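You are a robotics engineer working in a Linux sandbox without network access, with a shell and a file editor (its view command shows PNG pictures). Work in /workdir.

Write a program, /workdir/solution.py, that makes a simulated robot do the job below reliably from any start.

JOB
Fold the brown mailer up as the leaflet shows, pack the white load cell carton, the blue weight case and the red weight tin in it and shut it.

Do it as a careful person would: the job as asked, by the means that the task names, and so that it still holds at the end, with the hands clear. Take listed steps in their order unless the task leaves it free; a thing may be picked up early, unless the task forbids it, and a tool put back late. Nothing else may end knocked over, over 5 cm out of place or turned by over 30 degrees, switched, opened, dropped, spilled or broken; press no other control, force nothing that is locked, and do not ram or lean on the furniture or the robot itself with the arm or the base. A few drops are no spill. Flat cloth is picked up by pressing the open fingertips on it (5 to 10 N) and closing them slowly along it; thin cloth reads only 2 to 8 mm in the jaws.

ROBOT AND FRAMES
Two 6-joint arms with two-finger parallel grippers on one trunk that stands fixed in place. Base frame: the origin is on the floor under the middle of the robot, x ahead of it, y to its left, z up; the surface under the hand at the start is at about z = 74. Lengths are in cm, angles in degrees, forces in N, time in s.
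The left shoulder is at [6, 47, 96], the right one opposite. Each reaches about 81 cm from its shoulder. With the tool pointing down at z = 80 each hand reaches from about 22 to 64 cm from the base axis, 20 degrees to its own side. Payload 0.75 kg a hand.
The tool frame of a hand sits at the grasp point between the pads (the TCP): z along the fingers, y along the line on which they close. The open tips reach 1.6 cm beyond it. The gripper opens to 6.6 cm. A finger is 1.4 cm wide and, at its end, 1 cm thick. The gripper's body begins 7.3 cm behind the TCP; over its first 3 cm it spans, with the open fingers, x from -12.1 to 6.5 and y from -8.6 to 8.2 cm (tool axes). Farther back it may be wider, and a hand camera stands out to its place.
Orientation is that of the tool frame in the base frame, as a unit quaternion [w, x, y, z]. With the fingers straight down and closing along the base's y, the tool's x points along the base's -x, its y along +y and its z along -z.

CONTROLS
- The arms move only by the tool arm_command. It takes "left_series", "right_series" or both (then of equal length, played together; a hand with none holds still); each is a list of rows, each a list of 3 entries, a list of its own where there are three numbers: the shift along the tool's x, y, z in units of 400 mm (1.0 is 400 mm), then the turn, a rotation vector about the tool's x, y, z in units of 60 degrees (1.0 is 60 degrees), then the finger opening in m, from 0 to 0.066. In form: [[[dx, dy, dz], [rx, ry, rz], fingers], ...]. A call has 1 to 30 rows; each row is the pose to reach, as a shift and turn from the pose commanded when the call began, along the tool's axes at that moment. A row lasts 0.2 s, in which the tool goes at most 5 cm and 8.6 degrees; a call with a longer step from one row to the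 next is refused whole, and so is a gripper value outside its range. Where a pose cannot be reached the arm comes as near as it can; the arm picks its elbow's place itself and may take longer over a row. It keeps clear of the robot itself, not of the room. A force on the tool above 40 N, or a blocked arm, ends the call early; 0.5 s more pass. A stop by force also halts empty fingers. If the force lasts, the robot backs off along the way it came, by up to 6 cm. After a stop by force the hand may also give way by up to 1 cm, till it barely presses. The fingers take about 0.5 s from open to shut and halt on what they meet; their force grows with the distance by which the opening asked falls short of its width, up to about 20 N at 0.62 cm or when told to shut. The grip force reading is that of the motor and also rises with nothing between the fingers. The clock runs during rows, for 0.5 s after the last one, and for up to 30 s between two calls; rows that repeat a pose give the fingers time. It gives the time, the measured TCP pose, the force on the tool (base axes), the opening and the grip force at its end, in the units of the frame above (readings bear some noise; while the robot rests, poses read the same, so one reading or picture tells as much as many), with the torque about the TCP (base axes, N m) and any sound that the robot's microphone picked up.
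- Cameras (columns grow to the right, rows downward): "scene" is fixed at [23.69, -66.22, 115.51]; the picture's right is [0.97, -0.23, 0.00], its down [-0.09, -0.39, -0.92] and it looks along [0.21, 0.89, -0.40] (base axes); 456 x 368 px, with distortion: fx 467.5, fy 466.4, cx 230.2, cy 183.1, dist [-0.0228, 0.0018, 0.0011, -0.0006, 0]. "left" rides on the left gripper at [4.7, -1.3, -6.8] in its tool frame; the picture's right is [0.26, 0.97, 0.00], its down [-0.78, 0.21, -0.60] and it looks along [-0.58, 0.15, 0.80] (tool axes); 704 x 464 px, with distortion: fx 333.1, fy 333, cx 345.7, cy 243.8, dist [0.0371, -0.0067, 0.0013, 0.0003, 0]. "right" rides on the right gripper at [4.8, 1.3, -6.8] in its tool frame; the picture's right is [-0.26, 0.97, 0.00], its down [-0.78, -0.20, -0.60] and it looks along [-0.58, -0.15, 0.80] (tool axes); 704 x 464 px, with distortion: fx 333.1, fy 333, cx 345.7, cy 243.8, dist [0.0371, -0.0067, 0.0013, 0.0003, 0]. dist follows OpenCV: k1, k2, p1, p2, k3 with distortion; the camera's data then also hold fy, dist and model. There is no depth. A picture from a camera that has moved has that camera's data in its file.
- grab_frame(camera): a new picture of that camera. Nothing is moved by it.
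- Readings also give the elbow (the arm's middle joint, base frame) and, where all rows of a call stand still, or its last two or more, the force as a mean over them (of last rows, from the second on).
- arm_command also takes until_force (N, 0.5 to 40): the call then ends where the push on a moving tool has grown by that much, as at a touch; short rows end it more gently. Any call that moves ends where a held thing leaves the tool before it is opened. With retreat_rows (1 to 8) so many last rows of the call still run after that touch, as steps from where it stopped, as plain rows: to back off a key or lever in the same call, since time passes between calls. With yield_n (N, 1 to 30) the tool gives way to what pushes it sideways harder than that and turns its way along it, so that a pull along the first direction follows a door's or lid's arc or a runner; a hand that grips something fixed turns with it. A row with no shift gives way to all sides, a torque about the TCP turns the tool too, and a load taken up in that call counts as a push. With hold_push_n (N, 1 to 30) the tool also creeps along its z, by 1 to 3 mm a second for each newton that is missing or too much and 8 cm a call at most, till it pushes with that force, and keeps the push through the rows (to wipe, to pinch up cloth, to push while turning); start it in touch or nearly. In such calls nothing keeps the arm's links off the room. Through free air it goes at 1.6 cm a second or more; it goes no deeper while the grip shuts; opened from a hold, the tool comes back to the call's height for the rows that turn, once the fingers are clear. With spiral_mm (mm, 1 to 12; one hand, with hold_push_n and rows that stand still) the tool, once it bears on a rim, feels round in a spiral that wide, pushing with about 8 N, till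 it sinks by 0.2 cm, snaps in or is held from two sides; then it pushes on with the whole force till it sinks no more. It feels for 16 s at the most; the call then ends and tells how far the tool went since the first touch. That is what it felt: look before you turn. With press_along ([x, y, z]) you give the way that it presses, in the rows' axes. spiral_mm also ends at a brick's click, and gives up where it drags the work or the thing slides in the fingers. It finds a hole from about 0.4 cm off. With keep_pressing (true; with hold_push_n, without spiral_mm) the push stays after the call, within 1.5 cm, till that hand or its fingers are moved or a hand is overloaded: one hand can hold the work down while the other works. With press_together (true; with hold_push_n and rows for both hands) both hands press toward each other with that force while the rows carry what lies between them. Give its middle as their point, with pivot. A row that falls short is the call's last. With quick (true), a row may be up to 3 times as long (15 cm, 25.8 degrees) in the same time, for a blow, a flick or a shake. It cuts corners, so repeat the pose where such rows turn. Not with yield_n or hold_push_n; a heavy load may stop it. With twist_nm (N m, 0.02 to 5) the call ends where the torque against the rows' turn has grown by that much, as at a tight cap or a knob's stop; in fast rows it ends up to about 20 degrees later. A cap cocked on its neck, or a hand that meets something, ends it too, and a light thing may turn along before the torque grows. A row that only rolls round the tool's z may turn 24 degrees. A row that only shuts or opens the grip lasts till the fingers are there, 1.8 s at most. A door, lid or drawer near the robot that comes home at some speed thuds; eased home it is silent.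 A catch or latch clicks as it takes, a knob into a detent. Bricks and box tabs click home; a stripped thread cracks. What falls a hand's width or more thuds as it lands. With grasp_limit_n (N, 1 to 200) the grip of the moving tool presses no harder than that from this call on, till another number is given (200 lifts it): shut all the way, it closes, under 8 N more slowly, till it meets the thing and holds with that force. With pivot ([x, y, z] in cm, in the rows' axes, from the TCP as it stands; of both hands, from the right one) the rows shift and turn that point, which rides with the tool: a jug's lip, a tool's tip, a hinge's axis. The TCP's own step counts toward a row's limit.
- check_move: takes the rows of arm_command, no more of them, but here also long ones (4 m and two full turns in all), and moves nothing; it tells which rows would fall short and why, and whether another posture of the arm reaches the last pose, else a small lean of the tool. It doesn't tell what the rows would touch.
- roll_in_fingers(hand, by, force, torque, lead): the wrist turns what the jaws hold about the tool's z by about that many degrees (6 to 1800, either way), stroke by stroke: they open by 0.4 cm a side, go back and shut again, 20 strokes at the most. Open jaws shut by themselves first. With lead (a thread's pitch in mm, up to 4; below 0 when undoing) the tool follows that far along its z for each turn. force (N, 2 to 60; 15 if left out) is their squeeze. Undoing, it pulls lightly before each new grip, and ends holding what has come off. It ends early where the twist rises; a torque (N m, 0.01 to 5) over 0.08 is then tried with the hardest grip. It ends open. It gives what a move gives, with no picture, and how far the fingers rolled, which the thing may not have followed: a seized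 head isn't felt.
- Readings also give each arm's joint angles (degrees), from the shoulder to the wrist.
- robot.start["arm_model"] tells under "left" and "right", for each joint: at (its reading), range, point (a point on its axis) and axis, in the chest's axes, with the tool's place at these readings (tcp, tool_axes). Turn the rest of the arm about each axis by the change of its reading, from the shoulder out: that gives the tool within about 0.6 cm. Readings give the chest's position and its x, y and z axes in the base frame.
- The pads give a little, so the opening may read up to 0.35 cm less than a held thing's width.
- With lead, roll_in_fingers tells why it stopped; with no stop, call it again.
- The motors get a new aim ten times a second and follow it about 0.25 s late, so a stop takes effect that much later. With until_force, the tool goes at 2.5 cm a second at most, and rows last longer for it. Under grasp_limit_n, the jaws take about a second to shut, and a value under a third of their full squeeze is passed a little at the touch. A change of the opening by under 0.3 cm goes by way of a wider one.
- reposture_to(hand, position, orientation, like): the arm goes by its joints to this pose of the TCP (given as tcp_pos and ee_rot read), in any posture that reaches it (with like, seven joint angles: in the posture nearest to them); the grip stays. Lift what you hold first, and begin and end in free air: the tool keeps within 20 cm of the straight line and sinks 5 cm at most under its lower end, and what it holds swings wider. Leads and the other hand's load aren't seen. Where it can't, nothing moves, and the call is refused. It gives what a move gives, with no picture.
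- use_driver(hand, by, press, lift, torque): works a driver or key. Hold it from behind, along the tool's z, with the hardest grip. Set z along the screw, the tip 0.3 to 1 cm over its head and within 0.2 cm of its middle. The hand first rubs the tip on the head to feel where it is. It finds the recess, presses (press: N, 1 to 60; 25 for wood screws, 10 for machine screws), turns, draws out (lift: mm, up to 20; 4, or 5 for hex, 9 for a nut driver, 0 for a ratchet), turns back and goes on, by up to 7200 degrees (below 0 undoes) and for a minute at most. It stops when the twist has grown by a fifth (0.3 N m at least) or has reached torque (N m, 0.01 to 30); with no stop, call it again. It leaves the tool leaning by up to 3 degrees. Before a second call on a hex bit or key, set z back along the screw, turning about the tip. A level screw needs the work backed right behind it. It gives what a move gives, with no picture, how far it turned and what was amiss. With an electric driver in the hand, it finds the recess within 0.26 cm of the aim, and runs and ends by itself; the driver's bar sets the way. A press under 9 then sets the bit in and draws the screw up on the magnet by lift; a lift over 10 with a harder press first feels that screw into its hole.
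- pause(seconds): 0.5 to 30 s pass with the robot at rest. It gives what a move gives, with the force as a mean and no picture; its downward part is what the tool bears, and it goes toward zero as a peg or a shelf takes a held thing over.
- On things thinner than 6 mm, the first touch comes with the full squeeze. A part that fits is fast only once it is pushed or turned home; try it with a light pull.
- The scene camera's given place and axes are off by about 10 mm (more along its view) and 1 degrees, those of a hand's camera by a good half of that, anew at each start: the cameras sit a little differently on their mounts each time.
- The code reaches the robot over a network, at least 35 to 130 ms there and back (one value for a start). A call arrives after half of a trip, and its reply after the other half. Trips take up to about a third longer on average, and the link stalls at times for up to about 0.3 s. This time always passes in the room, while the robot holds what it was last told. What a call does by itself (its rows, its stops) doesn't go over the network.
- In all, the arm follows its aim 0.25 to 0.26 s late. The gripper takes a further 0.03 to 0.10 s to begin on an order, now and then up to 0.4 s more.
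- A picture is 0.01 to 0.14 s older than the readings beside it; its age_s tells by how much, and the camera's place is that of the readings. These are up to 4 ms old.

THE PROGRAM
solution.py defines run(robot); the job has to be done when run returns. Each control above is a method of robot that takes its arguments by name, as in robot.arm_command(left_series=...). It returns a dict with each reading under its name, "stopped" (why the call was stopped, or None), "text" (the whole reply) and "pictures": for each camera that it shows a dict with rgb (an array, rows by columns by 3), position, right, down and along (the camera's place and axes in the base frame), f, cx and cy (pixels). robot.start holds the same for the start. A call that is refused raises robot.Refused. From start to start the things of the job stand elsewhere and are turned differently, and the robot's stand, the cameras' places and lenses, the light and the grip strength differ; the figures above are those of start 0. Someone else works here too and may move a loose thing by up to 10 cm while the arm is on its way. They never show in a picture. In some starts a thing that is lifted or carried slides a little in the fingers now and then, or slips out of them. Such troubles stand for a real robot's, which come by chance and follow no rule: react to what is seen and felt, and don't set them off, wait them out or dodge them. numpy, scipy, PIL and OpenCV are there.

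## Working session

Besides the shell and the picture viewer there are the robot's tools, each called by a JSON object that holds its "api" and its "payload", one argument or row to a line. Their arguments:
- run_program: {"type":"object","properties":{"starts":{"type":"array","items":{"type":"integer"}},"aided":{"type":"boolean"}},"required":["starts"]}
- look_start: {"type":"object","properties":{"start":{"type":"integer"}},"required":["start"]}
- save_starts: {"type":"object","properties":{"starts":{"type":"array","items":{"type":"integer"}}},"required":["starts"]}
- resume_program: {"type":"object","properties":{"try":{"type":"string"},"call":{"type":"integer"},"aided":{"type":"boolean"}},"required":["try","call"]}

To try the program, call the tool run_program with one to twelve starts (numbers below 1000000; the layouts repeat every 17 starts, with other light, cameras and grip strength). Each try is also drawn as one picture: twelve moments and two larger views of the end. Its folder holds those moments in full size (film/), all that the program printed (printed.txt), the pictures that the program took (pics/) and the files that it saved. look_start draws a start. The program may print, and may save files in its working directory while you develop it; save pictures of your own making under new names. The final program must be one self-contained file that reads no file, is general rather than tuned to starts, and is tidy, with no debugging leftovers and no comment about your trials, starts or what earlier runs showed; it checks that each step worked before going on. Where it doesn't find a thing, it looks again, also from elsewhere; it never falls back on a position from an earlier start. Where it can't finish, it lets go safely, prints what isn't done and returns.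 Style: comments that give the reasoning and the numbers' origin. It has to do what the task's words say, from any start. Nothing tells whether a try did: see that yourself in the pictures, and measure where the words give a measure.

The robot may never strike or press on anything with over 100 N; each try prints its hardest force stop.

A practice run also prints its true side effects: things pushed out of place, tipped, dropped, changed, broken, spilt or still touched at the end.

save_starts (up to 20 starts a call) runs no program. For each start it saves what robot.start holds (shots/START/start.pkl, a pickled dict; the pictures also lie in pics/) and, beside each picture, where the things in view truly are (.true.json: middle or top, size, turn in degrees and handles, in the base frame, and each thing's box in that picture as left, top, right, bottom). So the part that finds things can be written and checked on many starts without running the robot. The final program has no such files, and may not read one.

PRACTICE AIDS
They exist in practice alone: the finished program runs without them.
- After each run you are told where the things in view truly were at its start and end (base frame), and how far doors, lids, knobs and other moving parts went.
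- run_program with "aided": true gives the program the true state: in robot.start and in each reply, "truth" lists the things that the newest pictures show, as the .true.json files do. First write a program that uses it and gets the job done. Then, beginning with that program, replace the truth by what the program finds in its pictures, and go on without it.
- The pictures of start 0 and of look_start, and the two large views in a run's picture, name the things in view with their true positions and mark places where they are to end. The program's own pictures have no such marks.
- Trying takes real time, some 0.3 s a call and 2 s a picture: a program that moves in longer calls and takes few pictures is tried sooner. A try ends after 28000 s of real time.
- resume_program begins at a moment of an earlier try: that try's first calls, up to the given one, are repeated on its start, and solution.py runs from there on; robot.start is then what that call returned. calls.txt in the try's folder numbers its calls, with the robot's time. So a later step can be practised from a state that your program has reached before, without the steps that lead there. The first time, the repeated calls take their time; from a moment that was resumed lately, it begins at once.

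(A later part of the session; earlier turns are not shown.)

View /workdir/pics/m.png

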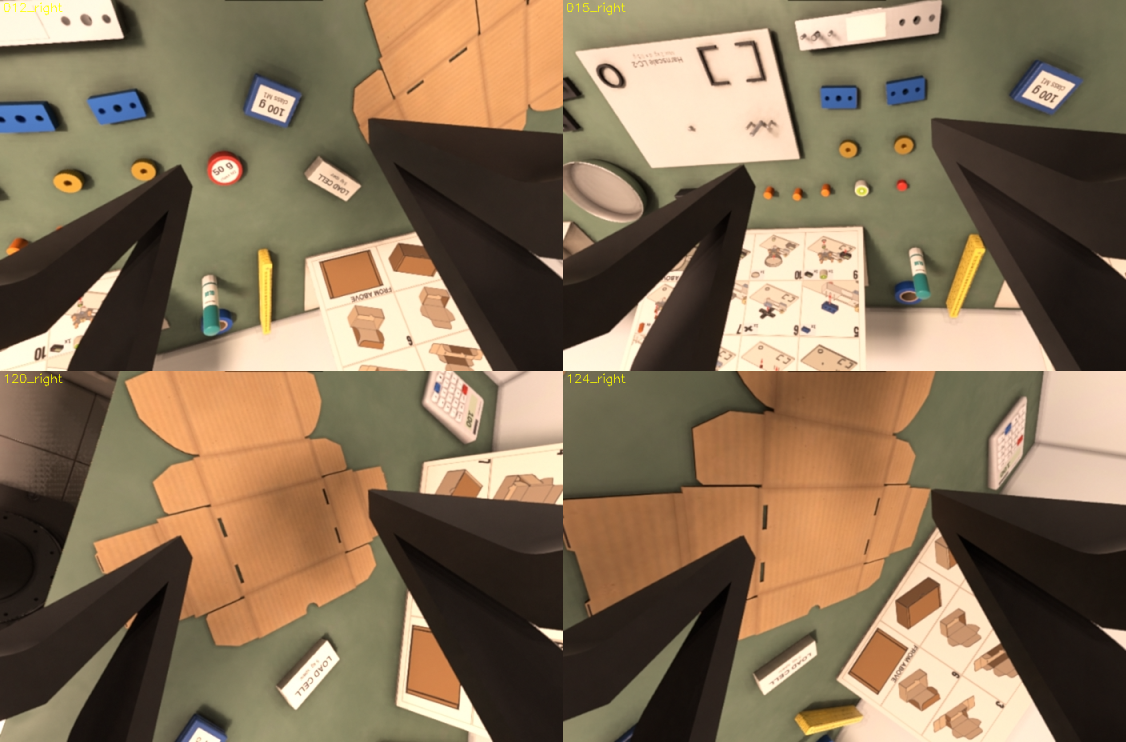

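```bash
cd /workdir; sed -n '/^class View/,/^def silhouette/p' src/50_vision.py | head -70; cat runs/065_start20/pics/012_right.json | head -c 700; ls shots | wc -l; ls shots/20 shots/20/pics
```

```text
class View(Eye):
    """A hand camera's picture, freed of distortion and sorted into colours.

    Ratios of the colour channels keep their value in shade, so the classes are cut in their logarithms:
    red to blue is 0.4 to 0.9 on the card and under 0.2 on the green mat, the grey robot and white things.
    """

    def __init__(self, picture, arm):
        lens = np.array([[picture['f'], 0, picture['cx']], [0, picture['fy'], picture['cy']], [0, 0, 1]])
        rgb = cv2.undistort(picture['rgb'], lens, np.asarray(picture['dist'], float))
        axes = Rotation.from_matrix(np.c_[picture['right'], picture['down'], picture['along']]).as_matrix()
        self.hand, self.grip = arm.hand, arm.grip
        self.q = solve(arm.hand, pose(picture['position'], axes) @ inv(MOUNT[arm.hand]))
        super().__init__(lens, rgb.shape[1::-1], arm.place(self.q) @ arm.mount)
        smooth = cv2.GaussianBlur(rgb.astype(np.float32), (0, 0), 0.8) + 4
        r, g, b = np.moveaxis(np.log(smooth), -1, 0)
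        self.light, warm, green = smooth[..., 1], r - b, g - (r + b) / 2
        # The mat fills much of every picture, so it serves to take out the camera's colour cast.
        greenish = (green > 0.09) & (abs(warm) < 0.2) & (self.light > 50)
        mat_warm, mat_green, mat_light = ([np.median(v[greenish]) for v in (warm, green, self.light)]
                                          if greenish.mean() > 0.02 else (0, 0.17, 110))
        warm, red = warm - mat_warm, r - g - mat_warm / 2
        self.card = ramp(warm, 0.14, 0.42) * (red > 0.17 * warm - 0.1 * (warm < 0.42)) * (red < 0.72 * warm)
        self.card *= self.light > 12
        self.mat = ((green > 0.55 * mat_green) & (abs(warm) < 0.2) & (red < -0.05)).astype(np.float32)
        self.red = ramp(red, 0.3, 0.6) * (red > 0.72 * warm)
        self.blue = ramp(-warm, 0.35, 0.7) * (b - g > 0.15)
        grey = (1 - self.mat) * (abs(warm) < 0.22) * (abs(green) < 0.2)
        self.white = (grey * ramp(self.light / mat_light, 0.6, 0.8)).astype(np.float32)
        self.dark = np.maximum(grey - self.white, self.light <= 12).astype(np.float32)  # the robot, mostly
        # Evidence for the mailer's silhouette; the robot may hide anything, so it counts neither way.
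        self.evidence = self.card - self.mat - self.white
        self.coarse = cv2.resize(self.evidence, (self.size[0] // 2, self.size[1] // 2), interpolation=cv2.INTER_AREA)

    def level(self, image, low, high, step, z=TABLE):
        """The image as a map of the level z, indexed by x and y from low to high."""
        x, y = np.meshgrid(*[np.arange(a, b, step) for a, b in zip(low, high)], indexing='ij')
        points = np.stack([x, y, np.full(x.shape, z)], -1)
        ahead = unit(points - self.camera[:3, 3]) @ self.camera[:3, 2] > 0.3
        return (sample(image, self.project(points)) * ahead).astype(np.float32)

    def crossings(self, inside, uv, normals, radius, hiding):
        """How far along each normal the inside class ends, and whether it ends there in plain sight."""
        offsets = np.arange(-radius - 3, radius + 4.0)
        places = uv[:, None] + normals[:, None] * offsets[:, None]
        profile, hidden = sample(inside, places), 1 - sample(1 - hiding, places)
        n = len(offsets) - 7
        before, after = profile[:, 3:3 + n], profile[:, 4:4 + n]
        ends = ((before >= 0.5) & (after < 0.5) & (profile[:, :n] + profile[:, 1:n + 1] > 1.1)
                & (profile[:, 6:6 + n] + profile[:, 7:] < 0.7) & (hidden[:, 6:6 + n] + hidden[:, 7:] < 0.8))
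        found = offsets[3:3 + n] + (before - 0.5) / np.maximum(before - after, 1e-6)
        nearest = np.where(ends, abs(found), np.inf).argmin(1)
        rows = np.arange(len(uv))
        return np.where(ends.any(1), found[rows, nearest], 0), ends.any(1)

    def finger_crossings(self, uv, normals, radius):
        """Likewise for the steepest rise from a dark finger to a lighter background."""
        offsets = np.arange(-radius - 3, radius + 3.1, 0.5)
        profile = sample(self.light, uv[:, None] + normals[:, None] * offsets[:, None])
        inner, outer = profile[:, :-12], profile[:, 12:]
        rise = np.log((profile[:, 8:-4] + 1) / (profile[:, 4:-8] + 1)) * ((inner < 70) & (outer > inner + 30))
        found = offsets[6:-6][(rise * (1 - 0.2 * abs(offsets[6:-6]) / radius)).argmax(1)]
        steepness, middles = np.maximum(np.diff(profile), 0) ** 2 + 1e-9, offsets[1:] - 0.25
        for _ in range(2):
            found = np.average(np.broadcast_to(middles, steepness.shape), 1,
                               steepness * (abs(middles - found[:, None]) < 2.6))
        return found, rise.max(1) > 0.22


def settle(jacobian, offsets, prior, pull, scale):
{"position": [32.28, -19.56, 105.61], "right": [0.0254, 0.972, 0.2338], "down": [0.7911, -0.1625, 0.5897], "along": [0.6112, 0.1699, -0.773], "f": 333.1, "cx": 345.7, "cy": 243.8, "fy": 333.0, "dist": [0.0371, -0.0067, 0.0013, 0.0003, 0], "model": "radial", "age_s": 0.015}37
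shots/20:
pics
start.pkl

shots/20/pics:
000_left.json
000_left.png
000_left.true.json
000_right.json
000_right.png
000_right.true.json
000_scene.json
000_scene.png
000_scene.true.json
```

```bash
cd /workdir; cat > /tmp/cast.py <<'EOF'
import cv2,numpy as np,glob,sys
rows=[]
for k in sorted(int(p.split('/')[-1]) for p in glob.glob('shots/*')):
    for c in('left','right'):
        rgb=cv2.imread(f'shots/{k}/pics/000_{c}.png')[...,::-1]
        sm=cv2.GaussianBlur(rgb.astype(np.float32),(0,0),0.8)+4
        r,g,b=np.moveaxis(np.log(sm),-1,0); L=sm[...,1]; warm=r-b; green=g-(r+b)/2
        m=(green>0.07)&(L>45)&(g>r+0.02)
        mw,mg,ml=[np.median(v[m]) for v in(warm,green,L)]
        card=(warm-mw>0.3)&(L>60)&(r-g>0.1)&(r-g<0.6*warm+0.1)
        rows.append((k,c=='left',mw,mg,ml,m.mean(),np.std(warm[m]),np.median(warm[card])-mw,np.median(green[card])-mg,np.median(L[card])/ml,(sm.max(-1)>257).mean()))
A=np.array(rows,float); np.set_printoptions(suppress=True,precision=2,linewidth=150)
print('k left warm green light frac sdwarm cardwarm cardgreen cardlight sat')
print(np.percentile(A,[0,5,25,50,75,95,100],axis=0)); print(A[np.argsort(A[:,2])][[0,1,2,-5,-4,-3,-2,-1]])
EOF
python3 /tmp/cast.py
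```

```text
k left warm green light frac sdwarm cardwarm cardgreen cardlight sat
[[  0.     0.    -0.35   0.14  88.62   0.     0.02   0.46  -0.28   1.     0.  ]
 [  1.65   0.    -0.14   0.15  95.64   0.26   0.02   0.48  -0.11   1.08   0.  ]
 [  9.     0.    -0.03   0.16 106.34   0.29   0.02   0.52  -0.1    1.15   0.  ]
 [ 18.     0.5    0.01   0.17 118.29   0.33   0.03   0.53  -0.1    1.22   0.  ]
 [ 27.     1.     0.05   0.18 129.38   0.39   0.07   0.55  -0.09   1.3    0.02]
 [ 34.35   1.     0.1    0.19 150.37   0.47   0.11   0.56  -0.08   1.35   0.09]
 [ 36.     1.     0.13   0.3  170.77   0.54   0.26   0.78  -0.04   1.38   0.2 ]]
[[ 20.     0.    -0.35   0.3  120.     0.     0.26   0.78  -0.28   1.28   0.1 ]
 [ 19.     1.    -0.18   0.18 107.86   0.3    0.03   0.56  -0.11   1.34   0.  ]
 [ 25.     1.    -0.16   0.16 120.55   0.31   0.03   0.54  -0.1    1.2    0.  ]
 [ 33.     1.     0.1    0.17 125.59   0.27   0.02   0.55  -0.1    1.1    0.  ]
 [  0.     1.     0.1    0.16 136.17   0.27   0.02   0.46  -0.07   1.28   0.  ]
 [ 34.     0.     0.11   0.17 117.89   0.42   0.07   0.54  -0.09   1.1    0.02]
 [ 34.     1.     0.11   0.16 124.19   0.27   0.02   0.48  -0.08   1.34   0.  ]
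 [  8.     0.     0.13   0.16  96.82   0.31   0.06   0.55  -0.1    1.09   0.  ]]
```

```bash
cd /workdir; wc -l src/*; cat dev/b.sh; ls runs | tail -20; cat src/50_vision.py
```

```text
   112 src/10_maths.py
   223 src/20_arm.py
   105 src/30_mailer.py
   104 src/40_space.py
   376 src/50_vision.py
   121 src/55_table.py
   264 src/60_worker.py
   193 src/70_carry.py
   363 src/80_fold.py
   170 src/85_lid.py
   163 src/90_job.py
  2194 total
#!/bin/bash
# usage: b.sh [ckpt.pkl ...] < script      (dev build: src + hooks + script)
cd /workdir
{ cat src/[0-9]*.py; echo "STATES=["; for f in "$@"; do echo "'$(base64 -w0 $f)',"; done; echo "]"; cat dev/hooks.py; cat; } > solution.py
python -c "import ast;ast.parse(open('solution.py').read())"
for f in "$@"; do python -c "import pickle,numpy;print('$f resume at',pickle.load(open('$f','rb'))['n'])"; done
true
063_start1
063_start11
063_start3
063_start5
063_start7
063_start9
064_start11
065_start0
065_start10
065_start12
065_start13
065_start14
065_start15
065_start16
065_start2
065_start20
065_start4
065_start6
065_start8
066_start16


# ---------------------------------------------------------------------------------------------- pictures

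def ramp(value, low, high):
    return np.clip((value - low) / (high - low), 0, 1)


def sample(image, uv):
    """The image's values at sub-pixel places, and 0 outside it."""
    return ndimage.map_coordinates(image, [uv[..., 1], uv[..., 0]], order=1, mode='constant')


class Eye:
    """A pinhole camera at a pose in the base frame."""

    def __init__(self, lens, size, camera):
        self.lens, self.size, self.camera = lens, size, camera

    def project(self, points):
        local = (points - self.camera[:3, 3]) @ self.camera[:3, :3]
        return local[..., :2] / np.maximum(local[..., 2:], 1) * self.lens.diagonal()[:2] + self.lens[:2, 2]

    def slope(self, points, normals):
        """How fast each point's image moves along its normal as the point moves (pixels per cm)."""
        uv = self.project(points)
        return np.stack([((self.project(points + d / 100) - uv) * normals).sum(-1) * 100 for d in np.eye(3)], -1)

    def paint(self, corners, splits, scale=1):
        """The silhouette of convex polygons, scale times smaller than the picture."""
        mask = np.zeros((self.size[1] // scale, self.size[0] // scale), np.uint8)
        for polygon in np.split((((self.project(corners) + 0.5) / scale - 0.5) * 16).astype(np.int32), splits):
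            cv2.fillConvexPoly(mask, polygon, 1, shift=4)
        return mask

    def shadow(self, centres, radii):
        """The part of the picture that these balls hide."""
        mask = np.zeros(self.size[::-1], np.uint8)
        depths = (centres - self.camera[:3, 3]) @ self.camera[:3, 2]
        for uv, depth, radius in zip(self.project(centres), depths, radii):
            if depth > radius + 1:
                cv2.circle(mask, uv.astype(int).tolist(), int(self.lens[0, 0] * radius / depth), 1, -1)
        return mask

    def ground(self, uv, z=TABLE):
        """Where the pixels' rays meet the level z; rays above the horizon end far away."""
        rays = np.c_[(uv - self.lens[:2, 2]) / self.lens.diagonal()[:2], np.ones(len(uv))] @ self.camera[:3, :3].T
        return self.camera[:3, 3] + rays * (z - self.camera[2, 3]) / np.minimum(rays[:, 2:], -0.01)


class View(Eye):
    """A hand camera's picture, freed of distortion and sorted into colours.

    Ratios of the colour channels keep their value in shade, so the classes are cut in their logarithms:
    red to blue is 0.4 to 0.9 on the card and under 0.2 on the green mat, the grey robot and white things.
    """

    def __init__(self, picture, arm):
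        lens = np.array([[picture['f'], 0, picture['cx']], [0, picture['fy'], picture['cy']], [0, 0, 1]])
        rgb = cv2.undistort(picture['rgb'], lens, np.asarray(picture['dist'], float))
        axes = Rotation.from_matrix(np.c_[picture['right'], picture['down'], picture['along']]).as_matrix()
        self.hand, self.grip = arm.hand, arm.grip
        self.q = solve(arm.hand, pose(picture['position'], axes) @ inv(MOUNT[arm.hand]))
        super().__init__(lens, rgb.shape[1::-1], arm.place(self.q) @ arm.mount)
        smooth = cv2.GaussianBlur(rgb.astype(np.float32), (0, 0), 0.8) + 4
        r, g, b = np.moveaxis(np.log(smooth), -1, 0)
        self.light, warm, green = smooth[..., 1], r - b, g - (r + b) / 2
        # The mat fills much of every picture, so it serves to take out the camera's colour cast.
        greenish = (green > 0.09) & (abs(warm) < 0.2) & (self.light > 50)
        mat_warm, mat_green, mat_light = ([np.median(v[greenish]) for v in (warm, green, self.light)]
                                          if greenish.mean() > 0.02 else (0, 0.17, 110))
        warm, red = warm - mat_warm, r - g - mat_warm / 2
        self.card = ramp(warm, 0.14, 0.42) * (red > 0.17 * warm - 0.1 * (warm < 0.42)) * (red < 0.72 * warm)
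        self.card *= self.light > 12
        self.mat = ((green > 0.55 * mat_green) & (abs(warm) < 0.2) & (red < -0.05)).astype(np.float32)
        self.red = ramp(red, 0.3, 0.6) * (red > 0.72 * warm)
        self.blue = ramp(-warm, 0.35, 0.7) * (b - g > 0.15)
        grey = (1 - self.mat) * (abs(warm) < 0.22) * (abs(green) < 0.2)
        self.white = (grey * ramp(self.light / mat_light, 0.6, 0.8)).astype(np.float32)
        self.dark = np.maximum(grey - self.white, self.light <= 12).astype(np.float32)  # the robot, mostly
        # Evidence for the mailer's silhouette; the robot may hide anything, so it counts neither way.
        self.evidence = self.card - self.mat - self.white
        self.coarse = cv2.resize(self.evidence, (self.size[0] // 2, self.size[1] // 2), interpolation=cv2.INTER_AREA)

    def level(self, image, low, high, step, z=TABLE):
        """The image as a map of the level z, indexed by x and y from low to high."""
        x, y = np.meshgrid(*[np.arange(a, b, step) for a, b in zip(low, high)], indexing='ij')
        points = np.stack([x, y, np.full(x.shape, z)], -1)
        ahead = unit(points - self.camera[:3, 3]) @ self.camera[:3, 2] > 0.3
        return (sample(image, self.project(points)) * ahead).astype(np.float32)

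    def crossings(self, inside, uv, normals, radius, hiding):
        """How far along each normal the inside class ends, and whether it ends there in plain sight."""
        offsets = np.arange(-radius - 3, radius + 4.0)
        places = uv[:, None] + normals[:, None] * offsets[:, None]
        profile, hidden = sample(inside, places), 1 - sample(1 - hiding, places)
        n = len(offsets) - 7
        before, after = profile[:, 3:3 + n], profile[:, 4:4 + n]
        ends = ((before >= 0.5) & (after < 0.5) & (profile[:, :n] + profile[:, 1:n + 1] > 1.1)
                & (profile[:, 6:6 + n] + profile[:, 7:] < 0.7) & (hidden[:, 6:6 + n] + hidden[:, 7:] < 0.8))
        found = offsets[3:3 + n] + (before - 0.5) / np.maximum(before - after, 1e-6)
        nearest = np.where(ends, abs(found), np.inf).argmin(1)
        rows = np.arange(len(uv))
        return np.where(ends.any(1), found[rows, nearest], 0), ends.any(1)

    def finger_crossings(self, uv, normals, radius):
        """Likewise for the steepest rise from a dark finger to a lighter background."""
        offsets = np.arange(-radius - 3, radius + 3.1, 0.5)
        profile = sample(self.light, uv[:, None] + normals[:, None] * offsets[:, None])
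        inner, outer = profile[:, :-12], profile[:, 12:]
        rise = np.log((profile[:, 8:-4] + 1) / (profile[:, 4:-8] + 1)) * ((inner < 70) & (outer > inner + 30))
        found = offsets[6:-6][(rise * (1 - 0.2 * abs(offsets[6:-6]) / radius)).argmax(1)]
        steepness, middles = np.maximum(np.diff(profile), 0) ** 2 + 1e-9, offsets[1:] - 0.25
        for _ in range(2):
            found = np.average(np.broadcast_to(middles, steepness.shape), 1,
                               steepness * (abs(middles - found[:, None]) < 2.6))
        return found, rise.max(1) > 0.22


def settle(jacobian, offsets, prior, pull, scale):
    """One Gauss-Newton step on edge offsets with outliers weighted down: the step, information and weights.

    Neighbouring edge points share their errors, so each counts as if it were good to 1.5 pixels only.
    """
    weights = np.ones(len(offsets))
    for width in (4, 2, 1, 1):
        information = jacobian.T @ (jacobian * weights[:, None]) / max(1.5, scale) ** 2
        step = np.linalg.solve(information + prior, jacobian.T @ (weights * offsets) / max(1.5, scale) ** 2 + pull)
        weights = 1 / (1 + ((offsets - jacobian @ step) / (scale * width)) ** 2) ** 2
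    return step, information, weights


def camera_jacobian(camera, points, slopes):
    """How the edge offsets change with a twist of the camera."""
    return -np.c_[np.radians(np.cross(points - camera[:3, 3], slopes)) @ camera[:3, :3], slopes @ camera[:3, :3]]


def outward(eye, points, directions, inner):
    """The images of edge points, and the edge's normals there that lead away from the inner points."""
    uv = eye.project(points)
    normals = unit(eye.project(points + directions / 20) - uv)[:, ::-1] * vec(1, -1)
    return uv, normals * np.sign(((uv - eye.project(inner)) * normals).sum(1))[:, None]


# ---------------------------------------------------------------------------------------------- the mailer in pictures

SWAY = vec(0.15, 0.15, 0.15, 0.08, 0.08, 0.08)  # a calibrated camera's twist from where it is thought to be


def rim_table():
    rims = [along_outline(panel.outline, 0.5) for panel in PANELS.values()]
    owner = np.concatenate([np.full(len(points), k) for k, (points, _) in enumerate(rims)])
    points, directions = (np.pad(np.vstack(part), ((0, 0), (0, 1))) for part in zip(*rims))
    centres = np.array([(*panel.outline.mean(0), CARD / 2) for panel in PANELS.values()])
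    return owner, points, directions, centres[owner]


def carried_by(name):
    return [] if name == 'base' else carried_by(PANELS[name].parent) + [name]


RIM_PANEL, RIM_POINTS, RIM_DIRECTIONS, RIM_CENTRES = rim_table()
CARRIES = np.array([[crease in carried_by(name) for crease in CREASES] for name in PANELS])
FACES = [(k, np.c_[panel.outline, np.full(len(panel.outline), z)])
         for k, panel in enumerate(PANELS.values()) for z in (0, CARD)]
FACE_PANEL = np.concatenate([np.full(len(corners), k) for k, corners in FACES])
FACE_CORNERS = np.vstack([corners for _, corners in FACES])
FACE_SPLITS = np.cumsum([len(corners) for _, corners in FACES])[:-1]


def face_corners(panel_poses):
    F = np.array(list(panel_poses.values()))[FACE_PANEL]
    return np.einsum('nij,nj->ni', F[:, :3, :3], FACE_CORNERS) + F[:, :3, 3]


def silhouette(eye, mailer):
    """Points on the mailer's outline in the picture: pixels, normals, and how they move along these with
    the mailer's state (place and creases) and with a twist of the camera."""
    panel_poses = mailer.frames()
    F = np.array(list(panel_poses.values()))[RIM_PANEL]
    low, directions, inner = (np.einsum('nij,nj->ni', F[:, :3, :3], v) for v in (RIM_POINTS, RIM_DIRECTIONS, RIM_CENTRES))
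    low, inner, across = low + F[:, :3, 3], inner + F[:, :3, 3], F[:, :3, 2] * CARD
    uv, normals = outward(eye, low + across / 2, directions, inner)
    # Of the card's two faces, the one that sticks out farther makes the outline.
    upper = ((eye.project(low + across) - uv) * normals).sum(1) > 0
    points = low + across * upper[:, None]
    uv = eye.project(points)
    mask = eye.paint(face_corners(panel_poses), FACE_SPLITS)
    keep = ((sample(mask, uv + 2.5 * normals) == 0) & (sample(mask, uv + 6 * normals) == 0)
            & (uv > 4).all(1) & (uv < vec(*eye.size) - 5).all(1))
    points, uv, normals = points[keep], uv[keep], normals[keep]
    slopes = eye.slope(points, normals)
    screws = [(mailer.pose[:3, 3], EZ)] + [(apply(panel_poses[name], PANELS[name].hinge),
                                            panel_poses[name][:3, :3] @ PANELS[name].axis) for name in CREASES]
    turns = np.radians(np.stack([np.cross(points - hinge, slopes) @ axis for hinge, axis in screws], 1))
    turns[:, 1:] *= CARRIES[RIM_PANEL[keep]]
    return uv, normals, np.c_[slopes[:, :2], turns], camera_jacobian(eye.camera, points, slopes)


def fit_outline(mailer, views, expected, spread, sway, radii):
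    """Move the mailer and, within sway, the cameras until its outline lies on the card's edges.

    Returns the information that the edges gave, and the share of the outline in plain sight that they fit.
    """
    size = len(spread)
    prior = np.diag(np.r_[spread, np.tile(sway, len(views))] ** -2.0)
    cameras, twists = [view.camera for view in views], np.zeros((len(views), 6))
    for radius in radii:
        rows, offsets, in_sight = [], [], 0
        for k, view in enumerate(views):
            uv, normals, by_state, by_camera = silhouette(view, mailer)
            found, good = view.crossings(view.card, uv, normals, radius, view.dark)
            rows.append(np.c_[by_state, np.pad(by_camera, ((0, 0), (6 * k, 6 * (len(views) - 1 - k))))][good])
            offsets.append(found[good])
            in_sight += (good | (sample(view.dark, uv + 4 * normals) + sample(view.dark, uv - 4 * normals) < 0.5)).sum()
        pull = prior @ np.r_[expected - mailer.state, -twists.ravel()]
        step, information, weights = settle(np.vstack(rows), np.concatenate(offsets), prior, pull, max(1.2, radius / 3))
        mailer.state, twists = mailer.state + step[:size], twists + step[size:].reshape(-1, 6)
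        for view, camera, correction in zip(views, cameras, twists):
            view.camera = camera @ twist(correction)
    return information, (weights > 0.25).sum() / max(in_sight, 60)


def overlap(mailer, views):
    """The evidence for card that the mailer's silhouette covers; 30 coarse pixels make about a square cm."""
    corners = face_corners(mailer.frames())
    return sum(view.coarse[view.paint(corners, FACE_SPLITS, 2) > 0].sum() for view in views) / 30


def track(mailer, views, expected, spread):
    """Fit the mailer to the views. Returns how uncertain each quantity still is, and the outline's share that fits.

    Edges only pull from close by, so each uncertain quantity is first tried over its whole range, parents
    before their flaps. A flap may then cover for an error of its parent, so a parent is also tried with its
    flaps put back, and there are three rounds.
    """
    def score(state):
        mailer.state = state
        return overlap(mailer, views) - (((state - expected) / spread) ** 2).sum() * 0.7

    size, cameras = len(spread), [view.camera for view in views]
    loose = np.flatnonzero(spread > np.r_[0.2, 0.2, 1, np.full(len(CREASES), 3)])
    rivals = np.zeros(size)
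    for stage in range(3):
        best = mailer.state
        for k in np.r_[loose[loose < 6], loose] if stage == 0 else loose[loose >= 3]:
            centre = expected[k] if k >= 3 else best[k]
            values = np.r_[best[k], centre + np.linspace(-3, 3, 13 if k < 3 else 25) * spread[k]]
            flaps = np.r_[[False] * 3, CARRIES[1:, k - 3]] if k >= 3 else np.zeros(size, bool)
            bases = [best, np.where(flaps, expected, best)][:1 + (flaps[loose].sum() > 1)]
            states = np.array([np.where(np.arange(size) == k, value, base) for base in bases for value in values])
            scores = np.array([score(state) for state in states])
            best = states[scores.argmax()]
            # A flap seen edge on or against other card fits about as well at other angles.
            rivals[k] = np.average((states[:, k] - best[k]) ** 2, weights=np.exp((scores - scores.max()) / 1.5)) ** 0.5
        mailer.state = best
        for view, camera in zip(views, cameras):
            view.camera = camera
        information, share = fit_outline(mailer, views, expected, spread, SWAY, (12, 6, 4) if stage < 2 else (5, 3, 3))
    rivals[:3] = 0
    return np.maximum(doubts(information, spread), rivals), share


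def recognise(mailer, views, guesses, spread):
    """Track the mailer from each guessed state that is not plainly wrong, and keep the fit that covers most card."""
    cameras, fits, place, bar = [view.camera for view in views], [], guesses[0][:3], -np.inf
    for guess in guesses:
        mailer.state = np.r_[place, guess[3:]]
        if overlap(mailer, views) > bar:
            doubt, share = track(mailer, views, guess, spread)
            fits.append((overlap(mailer, views) + 30 * share, mailer.state, doubt, share))
            if len(fits) == 1 and share > 0.66:
                place = mailer.place
                mailer.state = np.r_[place, guess[3:]]
                bar = overlap(mailer, views) - 10
            for view, camera in zip(views, cameras):
                view.camera = camera
    _, mailer.state, doubt, share = max(fits, key=lambda fit: fit[0])
    return doubt, share


def regain(mailer, views):
    """Search 14 cm and 45 degrees round the mailer's last place for where it covers most card."""
    def score(place):
        mailer.place = place
        return overlap(mailer, views)

    shifts = itertools.product(range(-14, 15, 2), range(-14, 15, 2), range(-45, 46, 15))
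    mailer.place = max(mailer.place + np.array(list(shifts)), key=score)


def doubts(information, spread):
    """The standard deviations that are left of spread after edges with this information."""
    sways = np.resize(SWAY, len(information) - len(spread))
    return np.sqrt(np.linalg.inv(information + np.diag(np.r_[spread, sways] ** -2.0)).diagonal()[:len(spread)])


def find_blank(view):
    """The place of the flat blank by a search of the whole table, and how much of it shows there."""
    step, low, reach = 0.5, vec(-5, -50), 60
    evidence = view.level(view.evidence, low, (95, 80), step)
    best = (0, None)
    for heading in range(-180, 180, 4):
        template = np.zeros((2 * reach + 1,) * 2, np.float32)
        for panel in PANELS.values():
            corners = panel.outline @ turn(EZ * heading)[:2, :2].T / step + reach
            cv2.fillConvexPoly(template, (corners[:, ::-1] * 16).astype(np.int32), 1, shift=4)
        # The leaflet and the table's rim are brown too, so card that goes on past the outline counts against it.
        margin = cv2.dilate(template, np.ones((9, 9))) - template
        score = cv2.matchTemplate(evidence, template - margin / 2, cv2.TM_CCORR) / (template.sum() + margin.sum() / 2)
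        cell = np.unravel_index(score.argmax(), score.shape)
        best = max(best, (score[cell], (*(low + (vec(*cell) + reach) * step), heading)), key=lambda pair: pair[0])
    return best[1], best[0]


# ---------------------------------------------------------------------------------------------- calibration

def finger_edges(grip):
    """Points and directions on the two long edges and the end of each open finger, and a point inside it."""
    runs = [((-0.146, -0.028, 0), (-0.345, 0.092, -1), np.linspace(0.25, 2.8, 12)),
            ((0.818, 0.091, 0), (0.209, 0.408, -1), np.linspace(0.2, 2.0, 12)),
            ((0.336, -0.005, -0.026), (1, 0.022, 0.041), np.linspace(-0.35, 0.35, 6))]
    edges = np.array([(vec(*start) + vec(*way) * s + EY * grip / 2, way, (0.336, grip / 2 + 0.3, -1.2))
                      for start, way, lengths in runs for s in lengths])
    return np.moveaxis(np.vstack([edges, edges * vec(1, -1, 1)]), 1, 0)


def fit_mount(views):
    """The camera's twist on its mount, from the dark fingers' outline in its pictures, and its information."""
    prior = np.diag(vec(0.4, 0.4, 0.6, 0.4, 0.4, 0.7) ** -2)
    correction = np.zeros(6)
    for radius in (45, 30, 15, 8, 4, 3):
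        rows, offsets = [], []
        for view in views:
            eye = Eye(view.lens, view.size, MOUNT[view.hand] @ twist(correction))
            points, directions, inner = finger_edges(view.grip)
            uv, normals = outward(eye, points, directions, inner)
            offset, good = view.finger_crossings(uv, normals, radius)
            rows.append(camera_jacobian(eye.camera, points, eye.slope(points, normals))[good])
            offsets.append(offset[good])
        step, information, _ = settle(np.vstack(rows), np.concatenate(offsets), prior, -prior @ correction,
                                      max(0.8, radius / 4))
        correction += step
    return correction, information * 4 / len(views) + prior


Sighting = namedtuple('Sighting', 'hand q camera root rest')  # camera in the blank's frame; rest numbers its places


def calibrate(arms, mounts, sightings, places):
    """Fit each arm's joint offsets, base and camera mount, and the blank's places, to the sightings."""
    middle = shift(35, 0, TABLE)
    hands, q, cameras, weights, rests = (np.array(column) for column in zip(*sightings))

    def unpack(x):
        for k, arm in enumerate(arms.values()):
            offset, base, mount = x[18 * k:18 * k + 18].reshape(3, 6)
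            arm.offset, arm.base, arm.mount = offset, middle @ twist(base) @ inv(middle), MOUNT[arm.hand] @ twist(mount)
        return x[36:].reshape(-1, 3)

    def misfits(x):
        blank = np.array([flat_pose(*place) for place in unpack(x)])[list(rests)]
        told = np.where(np.equal(hands, 'left')[:, None, None], *[arm.place(q) @ arm.mount for arm in arms.values()])
        errors = np.linalg.inv(blank @ cameras) @ told
        return np.einsum('nij,nj->ni', weights, np.c_[turn_of(errors[:, :3, :3]), errors[:, :3, 3]])

    def residuals(x):
        # The joints read up to 3 degrees off, and a shoulder stands some 0.5 degrees and 0.5 cm off.
        priors = [np.r_[x[18 * k:18 * k + 12] / np.repeat([2.0, 0.5], 6), roots[hand] @ (x[18 * k + 12:18 * k + 18] - mean)]
                  for k, (hand, (mean, _)) in enumerate(mounts.items())]
        return np.r_[misfits(x).ravel(), np.concatenate(priors), (x[36:] - np.ravel(places)) / 20]

    roots = {hand: np.linalg.cholesky(information).T for hand, (_, information) in mounts.items()}
    start = np.concatenate([np.r_[arm.offset, np.zeros(6), mounts[hand][0]] for hand, arm in arms.items()] + list(places))
    x = least_squares(residuals, start, loss='soft_l1', f_scale=2, x_scale='jac', max_nfev=25).x
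    return np.linalg.norm(misfits(x), axis=1), list(unpack(x))
```

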